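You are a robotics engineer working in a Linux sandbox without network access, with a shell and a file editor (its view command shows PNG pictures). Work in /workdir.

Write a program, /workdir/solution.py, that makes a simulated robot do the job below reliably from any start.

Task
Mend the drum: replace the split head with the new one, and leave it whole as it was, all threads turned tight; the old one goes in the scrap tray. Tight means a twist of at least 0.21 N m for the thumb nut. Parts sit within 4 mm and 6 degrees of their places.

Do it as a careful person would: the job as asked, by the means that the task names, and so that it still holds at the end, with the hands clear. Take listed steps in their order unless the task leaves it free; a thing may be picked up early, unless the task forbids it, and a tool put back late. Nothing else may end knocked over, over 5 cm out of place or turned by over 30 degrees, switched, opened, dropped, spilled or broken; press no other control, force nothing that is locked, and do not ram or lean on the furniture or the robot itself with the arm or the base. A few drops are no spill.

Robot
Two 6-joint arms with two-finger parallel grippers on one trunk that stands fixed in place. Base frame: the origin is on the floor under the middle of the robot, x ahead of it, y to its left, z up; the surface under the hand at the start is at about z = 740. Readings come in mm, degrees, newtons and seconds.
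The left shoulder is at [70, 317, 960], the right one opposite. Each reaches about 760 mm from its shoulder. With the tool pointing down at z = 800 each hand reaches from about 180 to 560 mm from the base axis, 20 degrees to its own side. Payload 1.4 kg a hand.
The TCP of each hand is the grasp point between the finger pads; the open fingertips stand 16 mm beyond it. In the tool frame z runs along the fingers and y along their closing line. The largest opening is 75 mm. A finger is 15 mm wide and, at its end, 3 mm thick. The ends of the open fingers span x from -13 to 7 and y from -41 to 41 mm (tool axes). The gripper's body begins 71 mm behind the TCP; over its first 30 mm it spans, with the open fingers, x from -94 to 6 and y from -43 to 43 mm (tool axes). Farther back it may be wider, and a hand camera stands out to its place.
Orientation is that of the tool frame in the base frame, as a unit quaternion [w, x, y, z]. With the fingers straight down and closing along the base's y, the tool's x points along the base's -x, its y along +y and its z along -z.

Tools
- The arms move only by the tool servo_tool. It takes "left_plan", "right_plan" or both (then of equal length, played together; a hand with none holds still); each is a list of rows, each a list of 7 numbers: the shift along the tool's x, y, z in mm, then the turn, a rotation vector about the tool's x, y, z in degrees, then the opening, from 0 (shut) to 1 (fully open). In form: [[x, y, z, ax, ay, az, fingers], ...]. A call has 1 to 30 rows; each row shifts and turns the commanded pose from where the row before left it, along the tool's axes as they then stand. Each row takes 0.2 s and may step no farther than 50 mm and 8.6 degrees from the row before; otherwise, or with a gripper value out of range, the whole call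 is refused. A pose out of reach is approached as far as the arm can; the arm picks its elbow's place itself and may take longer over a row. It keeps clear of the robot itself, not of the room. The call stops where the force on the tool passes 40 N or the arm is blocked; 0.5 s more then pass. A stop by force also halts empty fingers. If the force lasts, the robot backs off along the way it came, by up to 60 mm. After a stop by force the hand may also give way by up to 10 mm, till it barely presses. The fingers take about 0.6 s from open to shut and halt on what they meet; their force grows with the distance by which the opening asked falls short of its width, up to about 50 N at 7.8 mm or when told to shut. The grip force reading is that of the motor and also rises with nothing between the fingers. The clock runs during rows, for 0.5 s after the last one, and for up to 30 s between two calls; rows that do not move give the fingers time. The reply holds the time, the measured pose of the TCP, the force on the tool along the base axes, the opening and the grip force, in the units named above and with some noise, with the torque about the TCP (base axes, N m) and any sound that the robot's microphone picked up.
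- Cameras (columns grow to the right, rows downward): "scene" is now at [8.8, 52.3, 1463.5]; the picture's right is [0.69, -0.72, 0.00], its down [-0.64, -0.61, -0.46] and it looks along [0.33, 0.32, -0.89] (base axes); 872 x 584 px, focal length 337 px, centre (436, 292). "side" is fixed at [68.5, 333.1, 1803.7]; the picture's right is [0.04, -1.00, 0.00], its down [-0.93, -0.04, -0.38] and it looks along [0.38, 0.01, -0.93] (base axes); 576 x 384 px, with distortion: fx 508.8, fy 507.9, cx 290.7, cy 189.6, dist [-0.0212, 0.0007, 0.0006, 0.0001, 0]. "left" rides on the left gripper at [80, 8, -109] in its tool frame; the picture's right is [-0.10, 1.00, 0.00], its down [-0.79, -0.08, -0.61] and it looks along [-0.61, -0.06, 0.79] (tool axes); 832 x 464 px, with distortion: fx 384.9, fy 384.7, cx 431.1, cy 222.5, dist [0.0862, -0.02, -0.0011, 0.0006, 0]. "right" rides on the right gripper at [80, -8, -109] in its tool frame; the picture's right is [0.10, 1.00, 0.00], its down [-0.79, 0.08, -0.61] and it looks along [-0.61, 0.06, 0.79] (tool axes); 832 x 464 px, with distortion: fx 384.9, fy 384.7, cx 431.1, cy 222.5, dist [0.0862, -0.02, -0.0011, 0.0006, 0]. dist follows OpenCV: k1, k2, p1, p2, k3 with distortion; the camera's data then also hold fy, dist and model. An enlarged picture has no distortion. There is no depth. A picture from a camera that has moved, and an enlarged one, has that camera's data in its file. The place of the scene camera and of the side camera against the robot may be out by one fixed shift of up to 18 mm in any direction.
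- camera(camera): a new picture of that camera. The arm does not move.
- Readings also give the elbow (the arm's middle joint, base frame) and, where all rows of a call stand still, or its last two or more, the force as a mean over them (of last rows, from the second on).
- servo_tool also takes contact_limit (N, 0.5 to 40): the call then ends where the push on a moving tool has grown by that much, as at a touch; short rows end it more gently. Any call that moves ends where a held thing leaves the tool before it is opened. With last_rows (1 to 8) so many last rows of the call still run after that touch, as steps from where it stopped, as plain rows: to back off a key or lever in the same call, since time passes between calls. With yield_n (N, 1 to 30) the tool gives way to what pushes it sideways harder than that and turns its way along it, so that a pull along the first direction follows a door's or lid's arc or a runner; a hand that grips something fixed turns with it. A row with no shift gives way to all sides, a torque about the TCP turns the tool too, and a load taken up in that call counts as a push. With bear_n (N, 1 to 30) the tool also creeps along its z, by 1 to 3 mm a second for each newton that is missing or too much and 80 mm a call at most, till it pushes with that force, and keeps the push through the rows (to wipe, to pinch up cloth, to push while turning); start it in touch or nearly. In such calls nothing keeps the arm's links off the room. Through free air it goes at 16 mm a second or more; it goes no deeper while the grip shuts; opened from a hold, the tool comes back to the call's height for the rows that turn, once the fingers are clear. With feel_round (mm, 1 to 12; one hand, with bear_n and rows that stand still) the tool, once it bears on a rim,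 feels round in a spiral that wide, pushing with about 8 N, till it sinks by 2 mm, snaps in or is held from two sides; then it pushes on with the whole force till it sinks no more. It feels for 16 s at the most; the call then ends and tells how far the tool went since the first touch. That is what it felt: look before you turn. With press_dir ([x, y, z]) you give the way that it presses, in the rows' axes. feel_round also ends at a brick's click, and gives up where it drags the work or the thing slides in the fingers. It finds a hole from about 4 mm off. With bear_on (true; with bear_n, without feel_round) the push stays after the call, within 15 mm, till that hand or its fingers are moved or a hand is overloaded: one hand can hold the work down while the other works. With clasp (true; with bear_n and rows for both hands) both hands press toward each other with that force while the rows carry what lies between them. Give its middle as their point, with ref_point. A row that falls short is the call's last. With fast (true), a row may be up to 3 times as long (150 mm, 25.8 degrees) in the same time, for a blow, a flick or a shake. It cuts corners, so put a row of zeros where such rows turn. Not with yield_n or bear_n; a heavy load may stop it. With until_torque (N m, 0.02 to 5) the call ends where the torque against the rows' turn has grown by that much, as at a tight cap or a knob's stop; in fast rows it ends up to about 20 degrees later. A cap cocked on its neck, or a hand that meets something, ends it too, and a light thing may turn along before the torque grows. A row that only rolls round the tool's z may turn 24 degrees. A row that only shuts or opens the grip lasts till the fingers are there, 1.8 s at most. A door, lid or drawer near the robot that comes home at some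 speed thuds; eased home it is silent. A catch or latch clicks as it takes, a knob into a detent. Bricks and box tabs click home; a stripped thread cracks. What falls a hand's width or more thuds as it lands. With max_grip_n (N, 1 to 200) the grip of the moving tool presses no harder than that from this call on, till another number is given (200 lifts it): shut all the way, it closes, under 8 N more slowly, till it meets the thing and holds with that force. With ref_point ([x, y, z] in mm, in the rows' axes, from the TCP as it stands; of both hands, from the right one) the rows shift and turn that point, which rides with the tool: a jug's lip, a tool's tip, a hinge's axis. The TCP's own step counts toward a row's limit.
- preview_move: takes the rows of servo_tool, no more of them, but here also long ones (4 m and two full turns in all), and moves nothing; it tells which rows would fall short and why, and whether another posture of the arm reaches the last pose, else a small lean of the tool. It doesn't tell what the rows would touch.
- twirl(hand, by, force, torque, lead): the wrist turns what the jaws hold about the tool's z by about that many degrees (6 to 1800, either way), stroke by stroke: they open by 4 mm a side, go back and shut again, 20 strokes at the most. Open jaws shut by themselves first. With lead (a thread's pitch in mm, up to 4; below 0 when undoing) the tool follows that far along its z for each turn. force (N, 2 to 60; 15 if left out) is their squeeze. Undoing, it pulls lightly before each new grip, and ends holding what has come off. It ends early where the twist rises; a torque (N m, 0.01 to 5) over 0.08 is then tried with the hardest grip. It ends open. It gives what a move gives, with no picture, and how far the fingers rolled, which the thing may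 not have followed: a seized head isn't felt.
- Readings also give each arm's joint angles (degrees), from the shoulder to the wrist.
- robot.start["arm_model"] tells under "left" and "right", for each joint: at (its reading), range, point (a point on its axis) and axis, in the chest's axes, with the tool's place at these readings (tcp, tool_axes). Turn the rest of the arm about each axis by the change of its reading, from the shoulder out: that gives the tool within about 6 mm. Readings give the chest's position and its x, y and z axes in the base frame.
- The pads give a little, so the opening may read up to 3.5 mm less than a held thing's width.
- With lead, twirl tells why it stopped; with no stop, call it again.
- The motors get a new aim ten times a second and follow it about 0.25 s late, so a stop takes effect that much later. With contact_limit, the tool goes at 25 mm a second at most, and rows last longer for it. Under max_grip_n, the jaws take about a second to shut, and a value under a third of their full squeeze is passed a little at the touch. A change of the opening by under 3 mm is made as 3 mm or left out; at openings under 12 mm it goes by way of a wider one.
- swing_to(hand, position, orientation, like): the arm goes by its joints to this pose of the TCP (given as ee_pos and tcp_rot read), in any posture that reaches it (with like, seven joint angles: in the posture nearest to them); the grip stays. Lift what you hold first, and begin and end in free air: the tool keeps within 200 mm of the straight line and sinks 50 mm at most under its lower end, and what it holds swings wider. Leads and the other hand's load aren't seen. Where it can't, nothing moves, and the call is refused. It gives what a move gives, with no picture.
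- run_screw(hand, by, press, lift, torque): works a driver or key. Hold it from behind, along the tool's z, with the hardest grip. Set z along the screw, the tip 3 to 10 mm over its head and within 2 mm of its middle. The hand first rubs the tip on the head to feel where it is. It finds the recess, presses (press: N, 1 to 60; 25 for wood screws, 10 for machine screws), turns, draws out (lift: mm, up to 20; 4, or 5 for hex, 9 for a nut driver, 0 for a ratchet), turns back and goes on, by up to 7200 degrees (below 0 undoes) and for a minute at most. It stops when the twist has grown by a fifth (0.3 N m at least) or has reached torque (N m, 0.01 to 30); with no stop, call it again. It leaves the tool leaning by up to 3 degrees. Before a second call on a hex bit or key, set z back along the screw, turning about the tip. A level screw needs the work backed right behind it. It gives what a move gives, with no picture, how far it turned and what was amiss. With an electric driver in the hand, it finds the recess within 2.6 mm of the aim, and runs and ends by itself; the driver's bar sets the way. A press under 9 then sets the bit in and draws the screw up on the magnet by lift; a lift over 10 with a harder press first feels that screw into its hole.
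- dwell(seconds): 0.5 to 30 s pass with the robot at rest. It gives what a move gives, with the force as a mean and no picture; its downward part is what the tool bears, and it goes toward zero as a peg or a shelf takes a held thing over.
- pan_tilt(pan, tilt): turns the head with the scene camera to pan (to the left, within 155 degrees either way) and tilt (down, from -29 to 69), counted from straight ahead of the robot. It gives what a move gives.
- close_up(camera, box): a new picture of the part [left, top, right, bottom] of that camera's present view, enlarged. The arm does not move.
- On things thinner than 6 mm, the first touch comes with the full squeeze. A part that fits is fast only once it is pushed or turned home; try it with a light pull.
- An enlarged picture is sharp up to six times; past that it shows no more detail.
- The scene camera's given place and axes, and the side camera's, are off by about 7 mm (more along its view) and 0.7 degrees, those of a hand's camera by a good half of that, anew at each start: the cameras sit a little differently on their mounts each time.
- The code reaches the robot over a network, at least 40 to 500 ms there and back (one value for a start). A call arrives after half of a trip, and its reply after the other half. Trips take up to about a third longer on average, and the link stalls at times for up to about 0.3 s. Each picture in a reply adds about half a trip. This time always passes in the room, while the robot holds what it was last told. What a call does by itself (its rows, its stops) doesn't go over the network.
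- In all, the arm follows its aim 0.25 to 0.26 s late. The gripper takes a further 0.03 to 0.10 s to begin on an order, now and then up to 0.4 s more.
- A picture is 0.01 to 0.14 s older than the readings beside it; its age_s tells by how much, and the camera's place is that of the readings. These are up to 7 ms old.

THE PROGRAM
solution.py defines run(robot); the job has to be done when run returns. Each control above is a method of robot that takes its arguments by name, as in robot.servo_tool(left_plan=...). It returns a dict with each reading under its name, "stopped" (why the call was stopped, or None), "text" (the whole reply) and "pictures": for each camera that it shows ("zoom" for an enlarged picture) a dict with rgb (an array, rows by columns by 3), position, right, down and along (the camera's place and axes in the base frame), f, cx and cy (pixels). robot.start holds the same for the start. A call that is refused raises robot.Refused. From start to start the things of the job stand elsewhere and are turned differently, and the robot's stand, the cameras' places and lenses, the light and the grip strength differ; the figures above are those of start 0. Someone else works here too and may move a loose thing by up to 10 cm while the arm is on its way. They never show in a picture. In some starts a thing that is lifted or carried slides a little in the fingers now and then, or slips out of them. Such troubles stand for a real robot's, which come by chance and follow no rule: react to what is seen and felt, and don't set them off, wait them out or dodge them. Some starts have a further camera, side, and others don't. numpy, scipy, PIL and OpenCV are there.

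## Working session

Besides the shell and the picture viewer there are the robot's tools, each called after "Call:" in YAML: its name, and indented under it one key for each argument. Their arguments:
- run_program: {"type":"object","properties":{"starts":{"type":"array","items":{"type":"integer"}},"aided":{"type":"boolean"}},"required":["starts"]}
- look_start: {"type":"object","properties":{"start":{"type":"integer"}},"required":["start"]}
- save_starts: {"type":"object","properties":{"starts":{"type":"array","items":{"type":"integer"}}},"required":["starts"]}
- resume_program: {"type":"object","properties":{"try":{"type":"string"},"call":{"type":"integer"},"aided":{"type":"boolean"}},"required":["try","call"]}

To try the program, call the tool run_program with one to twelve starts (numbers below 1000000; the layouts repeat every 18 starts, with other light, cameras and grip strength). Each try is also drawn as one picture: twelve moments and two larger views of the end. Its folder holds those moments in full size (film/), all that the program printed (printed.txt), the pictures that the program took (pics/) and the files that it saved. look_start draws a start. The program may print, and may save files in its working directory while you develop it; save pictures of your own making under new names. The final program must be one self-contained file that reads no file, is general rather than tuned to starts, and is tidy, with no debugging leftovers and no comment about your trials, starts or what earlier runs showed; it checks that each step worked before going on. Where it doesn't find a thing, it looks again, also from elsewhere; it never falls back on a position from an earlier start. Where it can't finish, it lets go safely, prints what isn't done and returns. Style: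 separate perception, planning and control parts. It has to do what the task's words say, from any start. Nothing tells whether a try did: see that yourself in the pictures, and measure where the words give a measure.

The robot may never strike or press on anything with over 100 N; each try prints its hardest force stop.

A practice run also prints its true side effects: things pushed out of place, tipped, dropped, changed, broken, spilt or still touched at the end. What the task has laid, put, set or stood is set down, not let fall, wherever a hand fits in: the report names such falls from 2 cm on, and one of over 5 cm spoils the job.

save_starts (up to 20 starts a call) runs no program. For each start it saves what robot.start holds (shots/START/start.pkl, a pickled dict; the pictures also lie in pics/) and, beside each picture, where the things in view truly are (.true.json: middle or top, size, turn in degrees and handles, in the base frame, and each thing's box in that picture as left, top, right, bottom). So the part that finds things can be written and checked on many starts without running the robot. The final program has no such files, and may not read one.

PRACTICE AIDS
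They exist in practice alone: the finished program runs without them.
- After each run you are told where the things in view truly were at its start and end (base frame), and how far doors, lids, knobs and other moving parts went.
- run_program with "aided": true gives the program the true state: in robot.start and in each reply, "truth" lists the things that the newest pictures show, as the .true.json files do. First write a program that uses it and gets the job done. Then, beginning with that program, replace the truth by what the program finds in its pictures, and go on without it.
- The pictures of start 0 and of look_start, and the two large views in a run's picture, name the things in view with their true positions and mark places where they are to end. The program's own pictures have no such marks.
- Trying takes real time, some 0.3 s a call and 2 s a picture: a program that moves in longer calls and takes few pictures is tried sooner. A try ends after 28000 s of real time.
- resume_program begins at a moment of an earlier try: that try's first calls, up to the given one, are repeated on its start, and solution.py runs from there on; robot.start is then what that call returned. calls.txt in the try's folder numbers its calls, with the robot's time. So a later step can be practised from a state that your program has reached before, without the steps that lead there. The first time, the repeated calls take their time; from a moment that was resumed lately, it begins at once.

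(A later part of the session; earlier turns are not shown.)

```bash
cd /workdir && wc -l src/*.py dev/lib4.py && cat build.sh && cat src/00_geometry.py src/50_arm.py
```

```text
   189 src/00_geometry.py
   291 src/10_edges.py
   222 src/20_shapes.py
   182 src/25_scene.py
    59 src/27_fallen.py
   120 src/30_estimate.py
   296 src/40_world.py
   338 src/45_plans.py
   247 src/50_arm.py
   178 src/60_eyes.py
   194 src/65_crew.py
   274 src/70_nuts.py
    82 src/75_hoop.py
   118 src/80_heads.py
   175 src/90_job.py
    90 dev/lib4.py
  3055 total
#!/bin/bash
# usage: build.sh [dev files...]
cd /workdir; cat src/*.py "$@" > solution.py; python3 -c "import ast;ast.parse(open('solution.py').read())"
"""Replaces the split head of a small drum.

The scene camera finds the parts; the hands' cameras measure them again before every grip and, in doing so,
calibrate the arms. The thumb nuts and the hoop come off and are set down on the table, the split head goes in
the scrap tray, and the drum is put together with the new head and tightened crosswise.
"""

import collections
import copy
import itertools

import cv2
import numpy as np
from scipy.spatial.transform import Rotation

# ======================================================================================
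# Geometry (mm and degrees; poses are 4 x 4 matrices)
# ======================================================================================

UP = np.array([0.0, 0.0, 1.0])


def unit(v):
    v = np.asarray(v, float)
    return v / np.linalg.norm(v)


def rotvec(v):
    return cv2.Rodrigues(np.radians(np.asarray(v, float)))[0]


def logrot(R):
    return Rotation.from_matrix(R).as_rotvec(degrees=True)


def ortho(R):
    u, _, vt = np.linalg.svd(R)
    return u @ vt


def pose(R, p):
    T = np.eye(4)
    T[:3, :3], T[:3, 3] = R, p
    return T


def shift(x=0.0, y=0.0, z=0.0):
    return pose(np.eye(3), (x, y, z))


def turn(x=0.0, y=0.0, z=0.0):
    return pose(rotvec((x, y, z)), 0)


def upright(x, y, z, yaw=0.0):
    return pose(rotvec((0, 0, yaw)), (x, y, z))


def inv(T):
    return pose(T[:3, :3].T, -T[:3, :3].T @ T[:3, 3])


def apply(T, P):
    return np.asarray(P, float) @ T[:3, :3].T + T[:3, 3]


def twist(x):
    return pose(rotvec(x[3:6]), x[:3])


def untwist(T):
    return np.r_[T[:3, 3], logrot(T[:3, :3])]


def between(A, B, share):
    return A @ twist(share * untwist(inv(A) @ B))


def gentle_shares(count):
    """Shares of a way for so many rows, of which the first and the last are half as long."""
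    speed = np.minimum(np.minimum(np.arange(count), np.arange(count)[::-1]) + 1, 2.0)
    return np.cumsum(speed) / speed.sum()


def heading(v):
    return np.degrees(np.arctan2(v[1], v[0]))


def direction(yaw):
    return np.array([np.cos(np.radians(yaw)), np.sin(np.radians(yaw)), 0.0])


def wrap(angle, period=360.0):
    return (angle + period / 2) % period - period / 2


def tilt_of(T):
    return np.degrees(np.arccos(np.clip(T[2, 2], -1, 1)))


def levelled(T, z):
    return upright(T[0, 3], T[1, 3], z, heading(T[:, 0]))


def flat_distance(a, b):
    return float(np.hypot(a[0] - b[0], a[1] - b[1]))


def tool_turn(azimuth, lean=0.0, roll=0.0):
    """Fingers down with the camera on the side away from azimuth; lean tips the fingers toward azimuth."""
    return turn(z=azimuth) @ turn(y=-lean) @ turn(y=180) @ turn(z=roll)


def axis_rot(axis, angle):
    """Rotation matrices about a coordinate axis for an array of angles in radians."""
    angle = np.asarray(angle, float)
    R = np.zeros(angle.shape + (3, 3))
    i, j = (axis + 1) % 3, (axis + 2) % 3
    R[..., axis, axis] = 1
    R[..., i, i] = R[..., j, j] = np.cos(angle)
    R[..., j, i] = np.sin(angle)
    R[..., i, j] = -np.sin(angle)
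    return R


class Kinematics:
    """Closed-form kinematics of one arm: a turntable, three parallel joints and a two-joint wrist.
    Joint values count from the posture with the upper arm upright and the hand pointing straight ahead."""

    ZERO = np.array([0, 0, 90, 0, 90, 0.0])

    def __init__(self, start, side):
        model = start["arm_model"][side]
        moving = [i for i, (lo, hi) in enumerate(model["range"]) if hi > lo]
        chest = np.array(start["chest position"])
        T, points, axes = np.eye(4), [], []
        for i, zero in zip(moving, self.ZERO):
            point, axis = np.array(model["point"][i]) + chest, unit(model["axis"][i])
            points.append(apply(T, point))
            axes.append(T[:3, :3] @ axis)
            R = rotvec(axis * (zero - model["at"][i]))
            T = T @ pose(R, point - R @ point)
        tcp = apply(T, np.array(model["tcp"]) + chest)
        sign = np.sign([axes[i][k] for i, k in enumerate((2, 1, 1, 1, 2, 0))])
        ends = (np.array(model["range"])[moving] - self.ZERO[:, None]) * sign[:, None]
        self.lo, self.hi = ends.min(1), ends.max(1)
        plane = np.array([1.0, 0, 1])
        wrist = np.array([points[4][0], points[0][1], points[3][2]])
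        self.base = np.array([points[0][0], points[0][1], points[1][2]])
        self.links = [(b - a) * plane for a, b in zip([self.base, *points[1:4]], [*points[1:4], wrist])]
        self.tool = pose(rotvec((0, 90, 0)), (tcp - wrist) * plane)

    def frames(self, q):
        """Shoulder, elbow, first wrist joint and wrist centre, and the tool's pose, for rows of joint values."""
        a = np.radians(q)
        table = axis_rot(2, a[..., 0])
        points, p = [], self.base
        for i, link in enumerate(self.links):
            R = table @ axis_rot(1, a[..., 1:i + 1].sum(-1))
            p = p + R @ link
            points.append(p)
        T = np.zeros(a.shape[:-1] + (4, 4))
        T[..., :3, :3], T[..., :3, 3], T[..., 3, 3] = R @ axis_rot(2, a[..., 4]) @ axis_rot(0, a[..., 5]), p, 1
        return points, T @ self.tool

    def forward(self, q):
        return self.frames(q)[1]

    def inverse(self, T):
        """Elbow-up joint values for tool poses; not a number where the wrist is out of reach."""
        W = T @ inv(self.tool)
        p = W[..., :3, 3] - self.base
        q0 = np.arctan2(p[..., 1], p[..., 0])
        R = axis_rot(2, -q0) @ W[..., :3, :3]
        pitch = np.arctan2(-R[..., 2, 0], R[..., 0, 0])
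        q4 = np.arcsin(np.clip(R[..., 1, 0], -1, 1))
        q5 = np.arctan2(-R[..., 1, 2], R[..., 1, 1])
        shoulder, upper, fore, hand = (complex(link[0], -link[2]) for link in self.links)
        goal = np.hypot(p[..., 0], p[..., 1]) - 1j * p[..., 2] - shoulder - hand * np.exp(1j * pitch)
        cos = (np.abs(goal) ** 2 - abs(upper) ** 2 - abs(fore) ** 2) / (2 * abs(upper) * abs(fore))
        bend = np.arccos(np.where(np.abs(cos) <= 1, cos, np.nan))
        q2 = bend - np.angle(fore / upper)
        q1 = np.angle(goal / upper) - np.angle(abs(upper) + abs(fore) * np.exp(1j * bend))
        return wrap(np.degrees(np.stack([q0, q1, q2, pitch - q1 - q2, q4, q5], -1)))

    def margin(self, q):
        """Degrees to the nearest joint limit or to the stretched elbow; negative if out of reach."""
        room = np.minimum(np.minimum(q - self.lo, self.hi - q).min(-1), q[..., 2] + 62)
        return np.where(np.isnan(room), -90.0, room)


# ======================================================================================
# Control: the arms and the head
# ======================================================================================

class Unfinished(Exception):
    """The job cannot go on; the text says why."""


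class Mishap(Exception):
    """A step did not go as planned; the robot looks again before it repeats the step."""


def needed(plan, trouble):
    """A plan that must have been found."""
    if plan is None:
        raise Mishap(trouble)
    return plan


class SceneCamera:
    """The camera on the robot's head."""

    name = "scene"
    NOISE = np.array([0.3, 0.3, 0.6, 0.1, 0.1, 0.08])

    def __init__(self, robot):
        self.robot, self.lens = robot, Picture(robot.start["pictures"]["scene"])
        self.first = self.angles = np.array(robot.start["head pan, tilt"], float)
        self.given = self.lens.pose

    def turn_to(self, pan, tilt):
        self.robot.pan_tilt(pan=float(pan), tilt=float(tilt))
        self.angles = np.array([pan, tilt])
        self.given = turn(z=pan - self.first[0]) @ self.lens.pose @ turn(x=self.first[1] - tilt)

    def face(self, point):
        tilt = min(np.degrees(np.arctan2(self.given[2, 3] - point[2], np.hypot(*point[:2]) - 50)), 68)
        if np.hypot(*((self.angles - (heading(point), tilt)) * (np.cos(np.radians(tilt)), 1))) > 10:
            self.turn_to(heading(point), tilt)

    def picture(self, box=None):
        if box is None:
            pic = head_picture(self.robot.camera(camera=self.name)["pictures"][self.name])
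        else:
            pic = head_picture(self.robot.close_up(camera=self.name, box=box)["pictures"]["zoom"])
        self.given = pic.pose
        return pic


class Arm:
    """Moves a hand to true poses: it undoes the estimated errors and leads each joint by its friction."""

    FRICTION = np.array([0.25, 0.6, 0.7, 0.4, 0.35, 0.35])
    FULL_WIDTH = 75.0
    NOISE = np.array([0.12, 0.12, 0.12, 0.05, 0.05, 0.05])

    def __init__(self, robot, name, world):
        self.robot, self.name, self.estimator = robot, name, world.estimator
        self.kin = Kinematics(robot.start, name)
        self.estimator.add_arm(name, self.kin)
        self.reach = Reach(world, name, self.kin)
        self.q = None
        self._read(robot.start)
        self.command, self.aim, self.way = self.q.copy(), self.q.copy(), np.zeros(6)
        self.friction, self.sag = self.FRICTION.copy(), np.zeros(6)
        self.opening = self.width
        self.lens = Picture(robot.start["pictures"][name])
        self.given_mounts = [inv(self.kin.forward(self.q)) @ self.lens.pose]
        self.mount = self.given_mounts[0]
        self.load = self.load_pose = None               # name of the held part, and its pose in the tool's frame

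    def _read(self, reply):
        prefix = self.name + "_"
        R = Rotation.from_quat(np.roll(reply[prefix + "tcp_rot"], -1)).as_matrix()
        q = self.kin.inverse(pose(R, reply[prefix + "ee_pos"]))
        if self.q is not None:
            self.estimator.arm_moved(self.name, q - self.q)
        self.q, self.width = q, reply[prefix + "grip_width"]
        self.torque = np.array(reply[prefix + "torque"])
        self.reply, self.force = reply, np.array(reply[prefix + "force"])  #DBG

    @property
    def tool(self):
        return self.estimator.tool(self.name, self.q)

    @property
    def camera(self):
        return self.tool @ self.mount

    def joints(self, T):
        return self.estimator.joints(self.name, T)

    def miss(self, T):
        """Where the hand is, seen from a pose that it was sent to."""
        return (inv(T) @ self.tool)[:3, 3]

    def hold(self, name, T):
        self.load, self.load_pose, self.reach.load = name, T, rim_balls(SHAPES[name], T)

    @property
    def gripping(self):
        """Whether something keeps the fingers wider open than they were told."""
        return self.width > self.opening + 1

    def unload(self):
        self.load, self.load_pose, self.reach.load = None, None, np.zeros((0, 4))

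    def picture(self, box=None, masked=True):
        """A picture from the hand's camera; the joint values are brought up to that moment."""
        if box is None:
            pic = Picture(self.robot.camera(camera=self.name)["pictures"][self.name])
        else:
            pic = Picture(self.robot.close_up(camera=self.name, box=box)["pictures"]["zoom"])
        first = self.given_mounts[0]
        self.given_mounts.append(inv(self.kin.forward(self.q)) @ pic.pose)
        given = first @ twist(np.median([untwist(inv(first) @ T) for T in self.given_mounts[-40:]], axis=0))
        self.q = self.kin.inverse(pic.pose @ inv(given))
        if masked:
            for hull in Fingers(self.width).hulls():
                pic.block(apply(inv(self.mount), hull))
        return pic

    def _send(self, commands, opening, **options):
        """Play commanded joint values as rows; returns whether a torque that was asked for ended them."""
        if np.isnan(commands).any():
            raise Mishap(f"a pose is beyond the {self.name} arm's reach")
        most = 3.0 if options.get("fast") else 1.0
        rows, ends, at = [], [], self.kin.forward(self.command)
        for goal in self.kin.forward(np.clip(commands, self.kin.lo + 0.5, self.kin.hi - 0.5)):
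            step = untwist(inv(at) @ goal)
            count = int(max(np.linalg.norm(step[:3]) / 49, np.linalg.norm(step[3:]) / 8.55) / most) + 1
            for k in range(count, 0, -1):
                step = np.round(untwist(inv(at) @ goal) / k, 8)
                at = at @ twist(step)
                rows.append([*step.tolist(), float(np.clip(opening / self.FULL_WIDTH, 0, 1))])
                ends.append(at)
        for i in range(0, len(rows), 30):
            try:
                reply = self.robot.servo_tool(**{self.name + "_plan": rows[i:i + 30]}, **options)
            except self.robot.Refused as refusal:
                raise Mishap(f"a move was refused: {refusal}") from refusal
            self._read(reply)
            self.command, self.opening = self.kin.inverse(ends[i:i + 30][-1]), opening
            stopped = reply["stopped"] or ("out of reach" if "out of reach" in reply["text"] else None)
            if stopped:
                self.command, self.aim, self.way = self.q.copy(), self.q.copy(), np.zeros(6)
                if "torque grew" in stopped:
                    return True
                raise Mishap(stopped)
        return False

    def play(self, path, opening=None, free=False, **options):
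        """Follow read joint values, each joint led by its friction in the way that it is going; a new opening is
        set first. A move through free air also tells how large that friction is."""
        if np.isnan(path).any():
            raise Mishap(f"a pose is beyond the {self.name} arm's reach")
        opening = self.opening if opening is None else opening
        commands = [self.command] * (2 if opening < self.opening else int(opening > self.opening))
        trailing, run = self.q.copy() if free else self.aim.copy(), np.zeros(6)
        for q in path:
            way = np.where(np.abs(q - trailing) > 0.03, np.sign(q - trailing), self.way)
            run = np.where(way == self.way, run, 0) + 0.7 * np.abs(q - trailing)
            trailing += 0.7 * (q - trailing)
            self.way, self.aim = way, q
            commands.append(q + self.sag + way * self.friction)
        twisted = self._send(commands, opening, **options)
        if free:
            short = np.clip(self.aim - self.q, -0.6, 0.6) * (run > 0.8)
            self.sag = self.sag + 0.15 * short
            self.friction = np.clip(self.friction + 0.15 * short * self.way, 0.3 * self.FRICTION, 3 * self.FRICTION)
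        return twisted

    def line(self, T, step=25.0, angle=6.0):
        """Read joint values along the straight way to a true pose."""
        start = self.estimator.tool(self.name, self.aim)
        move = untwist(inv(start) @ T)
        count = int(max(np.linalg.norm(move[:3]) / step, np.linalg.norm(move[3:]) / angle)) + 1
        return list(self.joints(np.array([between(start, T, (k + 1) / count) for k in range(count)])))

    def glide(self, T, step=25.0, **options):
        """Go straight to a true pose, by steps of so many mm."""
        path = self.line(T, step)
        self.play(path + path[-1:], **options)

    def settle(self, T, step, lead=(0, 0, 0), **options):
        """Glide to a true pose, and again with a longer lead where the hand falls short; returns the lead to use next."""
        for _ in range(3):
            self.glide(T @ shift(*lead), step, **options)
            miss, options = self.miss(T), {}
            note('   settle miss', miss, 'lead', np.array(lead))  #DBG
            lead = np.clip(lead - 0.5 * miss, -7, 7)
            if np.linalg.norm(miss) < 4.5:
                break
        if np.linalg.norm(miss) > 7:
            raise Mishap("the fingers did not get round what they should grip")
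        return lead

    def wind(self, T, drop, radius, turns):
        """Go down from a true pose on a narrow helix, so that a hole finds its pin."""
        shares = np.linspace(0, 1, 8 * turns + 1)[1:]
        poses = [shift(*(radius * min(3 * s, 1) * direction(360 * turns * s) - drop * s * UP)) @ T for s in shares]
        self.play(list(self.joints(np.array(poses + [shift(z=-drop) @ T] * 2))))

    def travel(self, goal, opening=None, step=35.0, angle=7.5, rest=2):
        """Go by the joints, on a clear way, to read joint values; each leg starts and ends gently."""
        opening = self.opening if opening is None else opening
        stops = self.reach.route(self.aim, goal, max(self.width, opening)) if self.kin.margin(goal) > 0 else None
        path = [self.aim]
        for stop in needed(stops, f"the {self.name} arm finds no clear way"):
            poses = self.kin.forward(np.linspace(path[-1], stop, 9))
            moves = np.array([untwist(inv(a) @ b) for a, b in zip(poses[:-1], poses[1:])])
            count = int(8 * max(np.linalg.norm(moves[:, :3], axis=1).max() / step,
                                np.linalg.norm(moves[:, 3:], axis=1).max() / angle)) + 2
            path += list(path[-1] + np.outer(gentle_shares(count), stop - path[-1]))
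        self.play(path[1:] + [goal] * rest, opening, free=True)

    def relax(self):
        """Stop pressing on anything: aim at where the hand is."""
        self.aim, self.way = self.q.copy(), np.zeros(6)
        self._send([self.q + self.sag], self.opening)

    def back_off(self):
        """Raise what is held a little; or open the empty fingers and draw them back."""
        if self.load:
            goals = [shift(z=np.clip(TABLE + 170 - self.tool[2, 3], 10, 40)) @ self.tool]
        else:
            self.grip(min(self.width + 16, self.FULL_WIDTH))
            goals = [self.tool @ shift(z=-30), shift(z=30) @ self.tool] * bool(self.tool[2, 3] < TABLE + 200)
        for T in goals:
            if self.kin.margin(self.joints(T)) > 0:
                self.glide(T, step=6)
                return

    def lower(self, T, most=12.0):
        """Go down to a true pose and on past it until the hand is held back; returns whether it was."""
        for beyond in np.arange(6.0, most + 7, 4.0):
            self.glide(shift(z=-beyond) @ T, step=3)
            note('   lower', beyond, 'miss', self.tool[:3, 3] - T[:3, 3], 'F', self.force)  #DBG
            if self.tool[2, 3] - T[2, 3] + beyond > 5:
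                return True
        return False

    def grip(self, opening):
        """Set the fingers' opening in mm with the arm at rest."""
        self._send([self.command], opening)
```

```bash
cd /workdir && cat src/40_world.py src/45_plans.py
```

```text
# ======================================================================================
# Planning: what stands where, and how far an arm keeps from it
# ======================================================================================

PARKED = np.array([75.0, -17, 15, 72, 0, 0])            # of the left arm; the right one is its mirror image


def corner_distance(beside, above):
    """Signed distance from a prism, given the distances from its side and from its end."""
    return np.hypot(np.maximum(beside, 0), np.maximum(above, 0)) + np.minimum(np.maximum(beside, above), 0)


class World:
    """All that is known of the table and the parts. A part is fitted to the drum, stands somewhere, is held or is lost."""

    def __init__(self):
        self.estimator = Estimator()
        self.table = self.leaflet = None                    # top views of the distance to the edge of each
        self.surveyed = None                                # where the drum stood in those top views
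        self.fitted = dict(AS_FOUND)                        # name: pose in the drum's frame
        self.standing = {}                                  # name: pose in the frame of its place on the table
        self.lost = {}                                      # name: pose at which it was last known
        self.touched = False                                # whether a hand was at the drum since it was last seen

    def place(self, name, height=0.0):
        return self.estimator.place(name, height)

    def pose(self, name):
        if name in self.fitted:
            return self.place("drum") @ self.fitted[name]
        return self.place(name) @ self.standing.get(name, np.eye(4))

    def stand(self, name, T, sigma=(3, 3, 2)):
        self.estimator.put(name, T, sigma)
        self.standing[name] = inv(self.place(name)) @ T

    def toppled(self, name):
        return name in self.standing and tilt_of(self.standing[name]) > 0.1

    def stands_on(self, name, level):
        return name in self.standing and not self.toppled(name) and abs(self.standing[name][2, 3] - level) < 1

    def remove(self, name):
        self.fitted.pop(name, None)
        self.standing.pop(name, None)

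    def lose(self, name, T):
        self.remove(name)
        self.lost[name] = T

    def touch(self):
        self.estimator.doubt("drum", 2, 1)
        self.touched = True

    def rod(self, i, height=0.0, drum="drum"):
        return (self.place(drum) @ rod_pose(i, height))[:3, 3]

    def astray(self):
        """The drum's pose against the place where it belongs."""
        return inv(self.place("home")) @ self.place("drum")

    def on_map(self, P):
        return P - self.place("survey")[:3, 3] + self.surveyed

    def ground(self, point):
        """The height at which a part that is let go over a point comes to lie."""
        if flat_distance(point, self.place("drum")[:3, 3]) < HEAD_RADIUS:
            return HEAD_SEAT + HEAD_HEIGHT
        if "rest" in self.standing and flat_distance(point, self.place("rest")[:3, 3]) < 35:
            return NEW_HEAD_LEVEL
        return TRAY_FLOOR if np.abs(apply(inv(self.place("tray")), point)[:2]).max() < TRAY_HALF else 0.0

    def lay(self, name, T):
        """Note a part that was found at a pose; one that lies about level on the ground is taken to do so exactly."""
        level = self.ground(T[:3, 3])
        flat = tilt_of(T) < (25 if name in NUTS else 3.5) and abs(T[2, 3] - TABLE - level) < 9 and level < HEAD_SEAT
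        self.stand(name, levelled(T, TABLE + level) if flat else T)

    def vacant(self, name, middle):
        """Whether a lost part can have its middle at a point: off the leaflet, and not in the place of a like part."""
        like = [other for other in (*self.standing, *(set(self.fitted) & set(NUTS)))
                if other != name and not isinstance(SHAPES[other], Block) and (other in NUTS) == (name in NUTS)]
        return (TopView.lookup(self.leaflet, self.on_map(middle)) > 0
                and all(np.linalg.norm(middle_of(SHAPES[other], self.pose(other)) - middle) > 24 for other in like))

    def cylinders(self):
        """(name, foot, radius, height) of upright cylinders that hold the round things."""
        middle, hoop_on = self.place("drum")[:3, 3], "hoop" in self.fitted
        out = [("drum", middle, HEAD_RADIUS, HEAD_SEAT + HEAD_HEIGHT)]
        out += [("fitted hoop", middle, HEAD_RADIUS, HOOP_SEAT + HOOP_HEIGHT)] * hoop_on
        for i, nut in enumerate(NUTS):
            foot = self.rod(i)
            out += [("lug", foot, 10, 46), (f"rod {i}", foot, 4, ROD_TOP)] + [("fitted hoop", foot, 13, NUT_SEAT)] * hoop_on
            if nut in self.fitted:
                out.append((f"knob {i}", foot, KNOB_RADIUS, self.fitted[nut][2, 3] + NUT_HEIGHT))
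        for name in self.standing:
            shape, T = SHAPES[name], self.pose(name)
            middle, cos, sin = middle_of(shape, T), abs(T[2, 2]), np.hypot(*T[:2, 2])
            out.append((name, middle * [1, 1, 0] + TABLE * UP, shape.radius + sin * shape.height / 4,
                        middle[2] - TABLE + cos * shape.height / 2 + sin * shape.radius))
        return out

    def clearance(self, balls, ignore=()):
        """The gap between each ball (x, y, z, radius) and the nearest obstacle."""
        def prism(side, top, bottom=-np.inf):
            return corner_distance(side, np.maximum(z - top, bottom - z))

        P, z = balls[..., :3], balls[..., 2]
        gap = prism(np.maximum(P[..., 0] - PLATE[1, 0], np.abs(P[..., 1]) - PLATE[1, 1]), PLATE[1, 2], PLATE[0, 2]) - 8
        gap = np.minimum(gap, prism(np.hypot(P[..., 0], P[..., 1]) - 90, 1600))
        if "table" not in ignore:
            gap = np.minimum(gap, z - TABLE)
        if self.leaflet is not None:
            gap = np.minimum(gap, prism(TopView.lookup(self.leaflet, self.on_map(P)), TABLE + LEAFLET_HEIGHT) - 15)
        if "tray" in self.estimator.slots and "tray" not in ignore:
            wall = np.abs(np.abs(apply(inv(self.place("tray")), P)[..., :2]).max(-1) - TRAY_HALF + 2.5) - 2.5
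            gap = np.minimum(gap, prism(wall, TABLE + TRAY_HEIGHT))
        for name, foot, radius, height in self.cylinders() if "drum" in self.estimator.slots else []:
            if name not in ignore:
                gap = np.minimum(gap, prism(np.hypot(P[..., 0] - foot[0], P[..., 1] - foot[1]) - radius, TABLE + height))
        return gap - balls[..., 3]


def hand_balls(width):
    """Balls (x, y, z, radius) in the tool's frame that stand for the fingers, the gripper and its camera."""
    levels, backs, thick = np.array(Fingers.SECTIONS)[::-1].T
    balls = []
    for z in (16, 9, 2, -5, -11, -18, -26, -36, -48, -62):
        back = np.interp(z, levels, backs)
        balls += [(x, s * (width / 2 + np.interp(z, levels, thick)), z, 0)
                  for x in np.linspace(back, 6, int((6 - back) / 16) + 2) for s in (-1, 1)]
    balls += [(x, y, z, 0) for x in (-94, -44, 6) for y in (-44, 0, 44) for z in (-71, -101)]
    return np.array(balls + [(-44, 0, -125, 38), (-44, 0, -160, 38), (30, 0, -135, 18), (80, 0, -112, 31)], float)


def rim_balls(shape, T):
    return np.column_stack([apply(T, shape.rim), np.zeros(len(shape.rim))])


class Reach:
    """Which poses one arm can take and how clear of everything it then is."""

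    HAND = np.array([(-4, 0, 2, 16), (-12, 0, -20, 26), (-28, 0, -46, 40), (-44, 0, -88, 62), (-44, 0, -135, 48),
                     (30, 0, -130, 28), (80, 0, -112, 35)], float)

    def __init__(self, world, side, kin):
        self.world, self.side, self.kin = world, side, kin
        self.load = np.zeros((0, 4))                        # balls of a held thing in the tool's frame
        self.other_arm = np.zeros((0, 4))

    def holding(self, balls=()):
        """This arm as it would be with another load, or with none."""
        other = copy.copy(self)
        other.load = np.reshape(balls, (-1, 4))
        return other

    def joints(self, T):
        return self.world.estimator.joints(self.side, T)

    def tool(self, q):
        return self.world.estimator.tool(self.side, q)

    def balls(self, q, width):
        """Balls in the base frame for the hand, its load and the forearm, at rows of joint values."""
        T = self.tool(q)
        hand = np.vstack([hand_balls(width), self.load])
        _, elbow, first, wrist = self.kin.frames(q)[0]
        links = np.stack([wrist, first, (2 * first + elbow) / 3, (first + 2 * elbow) / 3, elbow], -2)
        P = np.concatenate([hand[:, :3] @ np.swapaxes(T[..., :3, :3], -1, -2) + T[..., None, :3, 3], links], -2)
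        radii = np.broadcast_to(np.r_[hand[:, 3], 44, 44, 40, 40, 45], P.shape[:-1])
        return np.concatenate([P, radii[..., None]], -1)

    def bulk(self, q):
        """(centres, radii) of balls that fill the whole arm, for what it hides from the scene camera."""
        T, points = self.tool(q), self.kin.frames(q)[0]
        hand = self.HAND[:, :3] @ np.swapaxes(T[..., :3, :3], -1, -2) + T[..., None, :3, 3]
        links = [np.linspace(a, b, n, axis=-2) for a, b, n in zip(points[:-1], points[1:], (6, 7, 3))]
        return np.concatenate([hand, *links], -2), np.r_[self.HAND[:, 3], np.full(16, 44)]

    def hidden_share(self, poses, points, eye):
        """For each tool pose, the share of some points that the arm hides from an eye."""
        centres, radii = self.bulk(self.joints(np.asarray(poses)))
        rays = (eye - points) / np.linalg.norm(eye - points, axis=-1, keepdims=True)
        beside = np.linalg.norm(np.cross(centres[..., None, :] - points, rays), axis=-1)
        return (beside < radii[:, None]).any(-2).mean(-1)

    def room(self, q, width, ignore=(), margin=3.0):
        """Least gap for each row of joint values; far below zero where they are out of reach."""
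        q = np.asarray(q)
        gaps = np.full(q.shape[:-1], -999.0)
        ok = self.kin.margin(q) > margin
        if ok.any():
            balls = self.balls(q[ok], width)
            gap = self.world.clearance(balls, ignore)
            for x in self.other_arm:
                gap = np.minimum(gap, np.linalg.norm(balls[..., :3] - x[:3], axis=-1) - balls[..., 3] - x[3])
            hand, upper_arm = balls[:, :-5], np.linspace(self.kin.base, balls[:, -1, :3], 4)[:3, :, None]
            own = np.linalg.norm(hand[..., :3] - upper_arm, axis=-1).min(0) - hand[..., 3] - 50
            gaps[ok] = np.minimum(gap.min(-1), own.min(-1))
        return gaps

    def ease(self, poses, width, ignore=()):
        """How freely the arm takes each tool pose: its gap to things and to its joints' limits, 15 at the most."""
        q = self.joints(np.asarray(poses))
        return np.minimum(np.minimum(self.room(q, width, ignore), self.kin.margin(q) - 2), 15)

    def goes_plainly(self, start, goal):
        """Whether the shut hand gets from one pose to another without a detour."""
        return Router(self, *self.joints(np.array([start, goal])), 0, 10).plain() is not None

    def route(self, start, goal, width):
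        """Joint values to pass through on a clear way from start to goal; None if no way is found."""
        for gap in (20.0, 10.0, 3.0):
            stops = Router(self, start, goal, width, gap).find()
            note('   route', stops and len(stops) - 2, 20 - gap)  #DBG
            if stops:
                return stops[1:]
        return None


class Router:
    """Finds a way in joint space that keeps a gap to everything; near its ends it may be as close as they are."""

    WEIGHTS = np.array([1, 1, 1, 0.5, 0.5, 0.35])

    def __init__(self, reach, start, goal, width, gap):
        self.reach, self.kin, self.width, self.gap = reach, reach.kin, width, gap
        self.ends = np.array([start, goal])
        self.end_rooms = reach.room(self.ends, width, margin=-20)
        self.end_places = self.kin.forward(self.ends)[:, :3, 3]
        self.margin = min(self.kin.margin(self.ends).min() - 1, 2)

    def clear(self, q):
        away = np.linalg.norm(self.kin.forward(q)[..., None, :3, 3] - self.end_places, axis=-1)
        need = np.minimum((self.end_rooms - 3 + 0.2 * away).min(-1), self.gap)
        return self.reach.room(q, self.width, margin=self.margin) >= need

    def passable(self, *stops):
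        return all(self.clear(np.linspace(a, b, int(np.abs(b - a).max() / 2.5) + 6)).all() for a, b in zip(stops[:-1], stops[1:]))

    def lifted(self, q, rise):
        T = self.kin.forward(q)
        inward = -direction(heading(T[:3, 3] - self.kin.base))
        for pull in (0, 40, 80, 140, -40, -80) if rise else ():
            high = self.kin.inverse(shift(*(rise * UP + pull * inward)) @ T)
            if self.kin.margin(high) > 2:
                return [high]
        return []

    def plain(self):
        """A way up, across and down; None if none of these is clear."""
        start, goal = self.ends
        for a, b in sorted(itertools.product((0, 40, 90, 160), repeat=2), key=sum):
            stops = [start, *self.lifted(start, a), *self.lifted(goal, b), goal]
            if self.passable(*stops):
                return stops
        return None

    def find(self):
        return self.plain() or self.shortened(self.search())

    def search(self):
        """Grow a random tree of ways from each end until the two meet."""
        rng = np.random.default_rng(0)
        trees = [[[end]] + [[end, q] for q in self.lifted(end, 40) if self.passable(end, q)] for end in self.ends]

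        def nearest(tree, targets):
            gaps = np.linalg.norm((targets[:, None] - [way[-1] for way in tree]) * self.WEIGHTS, axis=-1)
            return [tree[k] for k in gaps.argmin(1)], gaps.min(1)

        for _ in range(60):
            noise = rng.normal(0, (25, 35, 35, 12, 15, 60), (40, 6)) * rng.random((40, 1))
            noise[:, 3] -= noise[:, 1] + noise[:, 2]
            targets = self.ends[0] + rng.random((40, 1)) * (self.ends[1] - self.ends[0]) + noise
            for tree in trees:
                ways, gaps = nearest(tree, targets)
                tips = np.array([way[-1] for way in ways])
                steps = np.linspace(tips, tips + (targets - tips) * np.minimum(12 / gaps, 1)[:, None], 7)[1:]
                tree += [way + [q] for way, q, ok in zip(ways, steps[-1], self.clear(steps).all(0)) if ok]
            ways, gaps = nearest(trees[1], np.array([way[-1] for way in trees[0][-60:]]))
            for k in np.argsort(gaps)[:3]:
                first, second = trees[0][-60:][k], ways[k]
                if self.passable(first[-1], second[-1]):
                    return first + second[::-1]
        return None

    def shortened(self, stops):
        if stops is None:
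            return None
        out, k = [stops[0]], 0
        while k < len(stops) - 1:
            k = next((j for j in range(len(stops) - 1, k + 1, -1) if self.passable(stops[k], stops[j])), k + 1)
            out.append(stops[k])
        return out


# ======================================================================================
< truncated lines 300-362 >
...diff(np.r_[0, ok, 0])).reshape(-1, 2)
        options += [Strokes(reach.side, lean, azimuths[a], azimuths[b - 1]) for a, b in ends if b - a > 8]
    return max(options, key=lambda s: s.span - 1.5 * abs(s.lean), default=None)


def pinch_ease(world, reach, name, pinches):
    poses = np.array([pinch.pose(world.pose(name)) for pinch in pinches])
    return np.minimum(reach.ease(poses, NUT_WIDE, [name]), reach.ease(shift(z=30) @ poses, NUT_WIDE, [name]))


def plan_slip(world, reach, i, load_pose):
    """The azimuth at which a hand best lowers a held nut over its rod; None if it cannot."""
    if not -14 < held_lean(load_pose) < 38:
        return None
    aside = np.arange(-100, 101, 10.0)
    azimuths = heading(world.rod(i) - reach.kin.base) + aside
    poses = [[carrying(load_pose, world.rod(i, height), a) for a in azimuths] for height in (NUT_SEAT, ROD_TOP + 30)]
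    ease = reach.holding().ease(poses, NUT_CLEAR, [f"rod {i}"]).min(0)
    return azimuths[np.argmax(np.minimum(ease, 10) - np.abs(aside) / 25)] if ease.max() > 4 else None


def plan_fetch(world, reaches, i):
    """A pinch on a standing nut with which it can be lowered over its rod; None if there is none.
    The arm that will turn the nut is preferred, and a lean at which its camera sees the barrel."""
    turner = getattr(plan_strokes(world, reaches, i), "side", None)
    for reach in sorted(reaches, key=lambda reach: reach.side != turner):
        line = heading(world.place(NUTS[i])[:3, 3] - reach.kin.base)
        for lean in (16, 8, 24, 32, 0, -10):
            pinches = [Pinch(reach.side, line + aside, lean) for aside in ASIDE]
            ease = pinch_ease(world, reach, NUTS[i], pinches)
            if ease.max() > 3 and plan_slip(world, reach, i, inv(nut_grip(np.zeros(3), 0, lean))) is not None:
                return pinches[np.argmax(ease > min(ease.max() - 1, 10))]
    return None


def plan_righting(world, reaches, name):
    """The pinch on a nut, however it lies, that leaves it nearest to upright in the hand; None if there is none."""
    nut, options = world.pose(name), []
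    for reach in reaches:
        line = heading(nut[:3, 3] - reach.kin.base)
        azimuths = line + np.array(ASIDE) if abs(nut[2, 2]) >= 0.95 else heading(nut[:, 2]) + np.array([0, 180])
        height = BARREL_GRIP if tilt_of(nut) > 120 else KNOB_GRIP - 2
        pinches = [Pinch(reach.side, azimuth, lean, height) for azimuth in azimuths for lean in range(-45, 46, 3)]
        for pinch, ease in zip(pinches, pinch_ease(world, reach, name, pinches)):
            lean = held_lean(inv(pinch.pose(nut)) @ nut)
            if ease > 1.5 and abs(lean) < 140:
                options.append((abs(lean - 3) - min(ease, 6), pinch))
    return min(options, key=lambda option: option[0])[1] if options else None


def plan_nut_order(world, reaches, side, rods, crosswise=False):
    """An order of the rods that changes arms least often, beginning with the arm on the given side."""
    sides = {i: getattr(plan_strokes(world, reaches, i), "side", None) for i in rods}

    def cost(order):
        used = [side, *(sides[i] for i in order)]
        crossing = len(order) < 4 or abs(order[0] - order[1]) == 2
        return sum(a != b for a, b in zip(used[:-1], used[1:])) + 9 * (crosswise and not crossing)
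    return min(itertools.permutations(rods), key=cost)


def plan_view(reach, mount, target, turned=0.0, distance=250.0, lean=10.0):
    """Joint values from which the hand's camera has the target beyond its fingertips; None if there are none.
    turned counts from the arm's own line to the target."""
    sight, line = rotvec((0, -28, 0)) @ UP, heading(target - reach.kin.base)
    options = [(abs(a) / 15 + abs(b - lean) / 10 + abs(d) / 25, tool_turn(line + turned + a, b), distance + d)
               for a in (0, -20, 20, -45, 45) for b in (-10, 0, 10, 20, 30, 40, 50, 60) for d in (0, -30, 30, -60, 60, 110)]
    options.sort(key=lambda option: option[0])
    q = reach.joints(np.array([shift(*(target - apply(R, mount[:3, 3] + d * sight))) @ R for _, R, d in options]))
    good = np.flatnonzero(reach.room(q, 75) > 20)
    return q[good[0]] if len(good) else None


def free_places(world, radius, height, near, keep_out=()):
    """Bare places on the table for a round thing, the handiest first; keep_out holds balls that the arms need."""
    places = np.dstack([TopView.GRID, np.full(TopView.CELLS, TABLE)])[::3, ::3].reshape(-1, 3)
    edge = TopView.lookup(world.table, world.on_map(places)) - radius
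    bare = (edge > 12) & (np.abs(apply(inv(world.place("tray")), places)).max(1) > TRAY_HALF)
    places, edge = places[bare], edge[bare]
    gap = world.clearance(np.column_stack([places + 15 * UP, np.full(len(places), radius)]), ["table"]) - 35
    for x in (x for x in keep_out if x[2] - x[3] < TABLE + height + 40):
        beside = np.hypot(*(places - x[:3]).T[:2]) - radius
        gap = np.minimum(gap, corner_distance(beside - 15, x[2] - TABLE - height) - x[3] - 12)
    cost = np.linalg.norm(places - near, axis=1) - 3 * np.minimum(edge, 70) - 3 * np.minimum(gap, 30) - 12 * np.minimum(gap, 0)
    return places[gap > -25][np.argsort(cost[gap > -25])]


def spots(reach, places, grips, width, apart=80.0):
    """Yields places where a held thing can be set down, well apart, each with the tool pose for it.
    grips(place) lists the tool poses to choose from."""
    places = places[np.linalg.norm(places - reach.kin.base, axis=1) < 760]
    while len(places):
        poses = np.array(grips(places[0]))
        ease = np.minimum(reach.ease(poses, width, ["table"]), reach.ease(shift(z=50) @ poses, width))
        ease *= reach.holding().ease(poses, width) > 2
        if ease.max() > 8:
            yield places[0], poses[np.argmax(ease > min(ease.max() - 1, 12))]
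        places = places[np.linalg.norm(places - places[0], axis=1) > (apart if ease.max() > 8 else 15)]


def plan_nut_spot(world, reach, load_pose, near, keep_out):
    """(place, azimuth, lying) for setting a held nut down; None if there is no place. A nut that the hand cannot
    stand upright is laid across the arm's line, from where a second pinch can."""
    places = free_places(world, KNOB_RADIUS + 10, NUT_HEIGHT, near, keep_out)
    for lying, asides in ((False, ASIDE), (True, (-80, 80, -55, 55))):
        def grips(place):
            return [carrying(load_pose, place, heading(place - reach.kin.base) + aside, lying) for aside in asides]
        if abs(abs(held_lean(load_pose)) - 90 * lying) < 55:
            for place, T in spots(reach, places, grips, NUT_WIDE + 5):
                return place, heading(T[:, 1]) - 90, lying
    return None


# --- the hoop

HOOP_CLEAR = 24.0                       # opening at which the fingers pass on both sides of the hoop's wall
FITTED = ("drum", "fitted hoop", *(f"knob {i}" for i in range(4)))


def hoop_grips(lean):
    """Tool poses in the hoop's frame that pinch its wall from above between two ears, the best first."""
    at = shift(HOOP_WALL, 0, 10.5 + 5 * np.sin(np.radians(lean)))
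    return np.array([quarter @ turn(z=45 + aside) @ at @ tool_turn(way, lean) @ shift(*-TIPS)
                     for aside in (0, -15, 15) for way in (90, -90) for quarter in QUARTERS])


def hoop_ease(reach, poses, ignore):
    return np.minimum(reach.ease(poses, HOOP_CLEAR, ignore), reach.ease(shift(z=45) @ poses, HOOP_CLEAR, ignore))


def hoop_merit(world, reach, poses, eye):
    """How well tool poses suit the hoop on the drum: they are free, and the scene camera sees past the arm."""
    ease = hoop_ease(reach, poses, FITTED)
    hidden = reach.hidden_share(shift(z=25) @ poses, apply(world.place("drum", ROD_TOP), HOOP.rim), eye)
    return np.where(ease > 5, ease - 30 * hidden, -np.inf)


def quarter_merits(world, reach, grips, eye):
    """The merit of each grip for each quarter turn of the hoop on the drum; its former turn is preferred."""
    drum = world.place("drum", HOOP_SEAT)
    return np.array([hoop_merit(world, reach, drum @ quarter @ grips, eye) - 8 * (k > 0) for k, quarter in enumerate(QUARTERS)])


def plan_hoop_quarter(world, reach, grip, eye):
    return QUARTERS[quarter_merits(world, reach, grip[None], eye).argmax()]


def hoop_takes(world, reach, eye):
    """Yields (cost, grip) for each lean at which a hand can take the hoop from where it lies and work at the drum."""
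    ignore = FITTED if "hoop" in world.fitted else ["hoop"]
    for lean in (0, 15, 30):
        grips = hoop_grips(lean)
        ease = hoop_ease(reach, world.pose("hoop") @ grips, ignore)
        merit = quarter_merits(world, reach, grips, eye).max(0) + np.minimum(ease - 8, 0) - np.arange(len(grips)) / 16
        merit[ease < 3] = -np.inf
        if merit.max() > -np.inf:
            yield lean / 3 - merit.max() / 2, grips[merit.argmax()]


def plan_hoop_take(world, reaches, eye):
    """(side, grip) for taking the hoop; None if no arm can."""
    options = [(cost, reach.side, grip) for reach in reaches for cost, grip in hoop_takes(world, reach, eye)]
    note('  hoop take', [(round(o[0]), o[1][0]) for o in options])  #DBG
    return min(options, key=lambda option: option[0])[1:] if options else None


# --- the heads

class SideGrip:
    """A hand that points at a head from the side and a little from above, one finger over its edge and one under it."""

    def __init__(self, side, roll, azimuth, pitch):
        self.side, self.roll, self.azimuth, self.pitch = side, roll, azimuth, pitch
        self.ahead, self.turn = direction(azimuth), tool_turn(azimuth, 90 - pitch, roll)

    def edge(self, centre):
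        return centre - HEAD_RADIUS * self.ahead

    def pose(self, edge, depth, width):
        """The tool pose that has a point on the lower pad, so far behind its tip, at an opening."""
        return shift(*edge) @ self.turn @ shift(-TIPS[0], np.sign(self.turn[2, 1]) * width / 2, depth - TIPS[2])


HEAD_CLEAR = 34.0                       # opening at which the fingers pass round a head's edge
HEAD_WAYS = (("drum", "tray"), ("rest", "drum"))
SHALLOW, DEEP = 8.0, 18.0               # how far the lower finger reaches under a head on the shell, and on its rest


def tray_edge(world, grip):
    """Where the near edge of a head lies when the head is at the tray's far side."""
    tray = world.place("tray", TRAY_FLOOR)
    room = (TRAY_HALF - 10 - HEAD_RADIUS) / np.abs(grip.ahead @ tray[:3, :2]).max()
    return grip.edge(tray[:3, 3] + room * grip.ahead)


def head_stations(world, where, grip):
    """The tool poses that the hand passes through as it takes or leaves a head, and what it may touch there."""
    if where == "drum":
        edge, ignore = grip.edge(world.place("drum", HEAD_SEAT)[:3, 3]), FITTED
        steps = (-4, SHALLOW), (-4, -20), (25, -25), (160 * np.sin(np.radians(grip.pitch)) + 20, DEEP)
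    elif where == "rest":
        edge, ignore = grip.edge(world.place("new head", NEW_HEAD_LEVEL)[:3, 3]), ("new head", *FITTED[1:])
        steps = (-4, DEEP), (-4, -20), (25, -25), (70, DEEP)
    else:
        edge, ignore = tray_edge(world, grip), FITTED[1:]
        steps = (2 * HEAD_RADIUS * np.sin(np.radians(grip.pitch)) + 35, SHALLOW), (25, SHALLOW), (32, -12), (70, -12)
    return [grip.pose(edge + rise * UP, depth, HEAD_CLEAR) for rise, depth in steps], ignore


def plan_side_grip(world, reach, roll, where):
    """(cost, grip) of the flattest free side grip at the drum, the rest or the tray."""
    best = np.inf, None
    for pitch in {"drum": (10, 14, 18, 22, 26), "rest": (10, 14, 18, 22), "tray": (20, 26, 32, 38, 44, 50)}[where]:
        grips = [SideGrip(reach.side, roll, azimuth, pitch) for azimuth in range(-150, 151, 3)]
        stations = [head_stations(world, where, grip) for grip in grips]
        ease = reach.ease([poses for poses, _ in stations], HEAD_CLEAR, stations[0][1]).min(1)
        ease = np.minimum(ease, (np.roll(ease, 1) + ease + np.roll(ease, -1)).clip(0) / 3 + 1)
        cost = pitch / (3 if where == "tray" else 1) - 1.5 * min(ease.max(), 9)
        if ease.max() > 2.5 and cost < best[0]:
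            best = cost, grips[ease.argmax()]
        if ease.max() >= 9:
            break
    return best


def plan_head_move(world, reaches, source, target):
    """(cost, grip, grip): the side grips of one arm at the two ends of a head's way; None where there are none."""
    options = [(999.0, None, None)]
    for reach, roll in itertools.product(reaches, (-90, 90)):
        cost, take = plan_side_grip(world, reach, roll, source)
        if take:
            more, leave = plan_side_grip(world, reach, roll, target)
            options.append((cost + more, take, leave))
    return min(options, key=lambda option: option[0])


def head_room(world, reaches):
    """Balls for the room that the hands and the heads will need as the heads are changed."""
    balls = [np.zeros((0, 4))]
    for way in HEAD_WAYS:
        for where, grip in zip(way, filter(None, plan_head_move(world, reaches, *way)[1:])):
            reach = next(reach for reach in reaches if reach.side == grip.side)
            balls += list(reach.balls(reach.joints(np.array(head_stations(world, where, grip)[0])), HEAD_CLEAR))
            note('  head plan', where, grip.side, grip.roll, grip.azimuth, grip.pitch)  #DBG
    return np.vstack(balls)


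def plan_hoop_spot(world, reaches, side, grip, start):
    """(cost, pose) of the place on the table where a hand, coming from a tool pose, parks the hoop so that it least
    hinders the change of heads."""
    carrier = next(reach for reach in reaches if reach.side == side).holding(rim_balls(HOOP, inv(grip)))
    places = free_places(world, EAR_REACH - 12, HOOP_HEIGHT, world.place("drum")[:3, 3])
    found = spots(carrier, places, lambda place: [upright(*place, yaw) @ grip for yaw in range(0, 360, 20)], HOOP_CLEAR)
    options = [(np.inf, None)]
    for rank, (_, T) in enumerate(itertools.islice(found, 3)):
        cost = 2 * rank + 60 * (not carrier.goes_plainly(start, shift(z=25) @ T))
        world.stand("hoop's place", T @ inv(grip))
        options.append((cost + sum(plan_head_move(world, reaches, *way)[0] for way in HEAD_WAYS), T @ inv(grip)))
        world.remove("hoop's place")
    return min(options, key=lambda option: option[0])


def plan_hoop(world, reaches, eye):
    """(side, grip, the hoop's pose on the table) for taking the hoop off the drum; None if no arm can."""
    options = []
    for reach in reaches:
        for cost, grip in hoop_takes(world, reach, eye):
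            more, spot = plan_hoop_spot(world, reaches, reach.side, grip, shift(z=60) @ world.pose("hoop") @ grip)
            options += [(cost + more, reach.side, grip, spot)] * (spot is not None)
            if any(option[1] == reach.side for option in options) and min(option[0] for option in options) < 16:
                break
    note('  hoop options', [(round(o[0]), o[1][0], o[3][:2, 3].round()) for o in options])  #DBG
    return min(options, key=lambda option: option[0])[1:] if options else None
```

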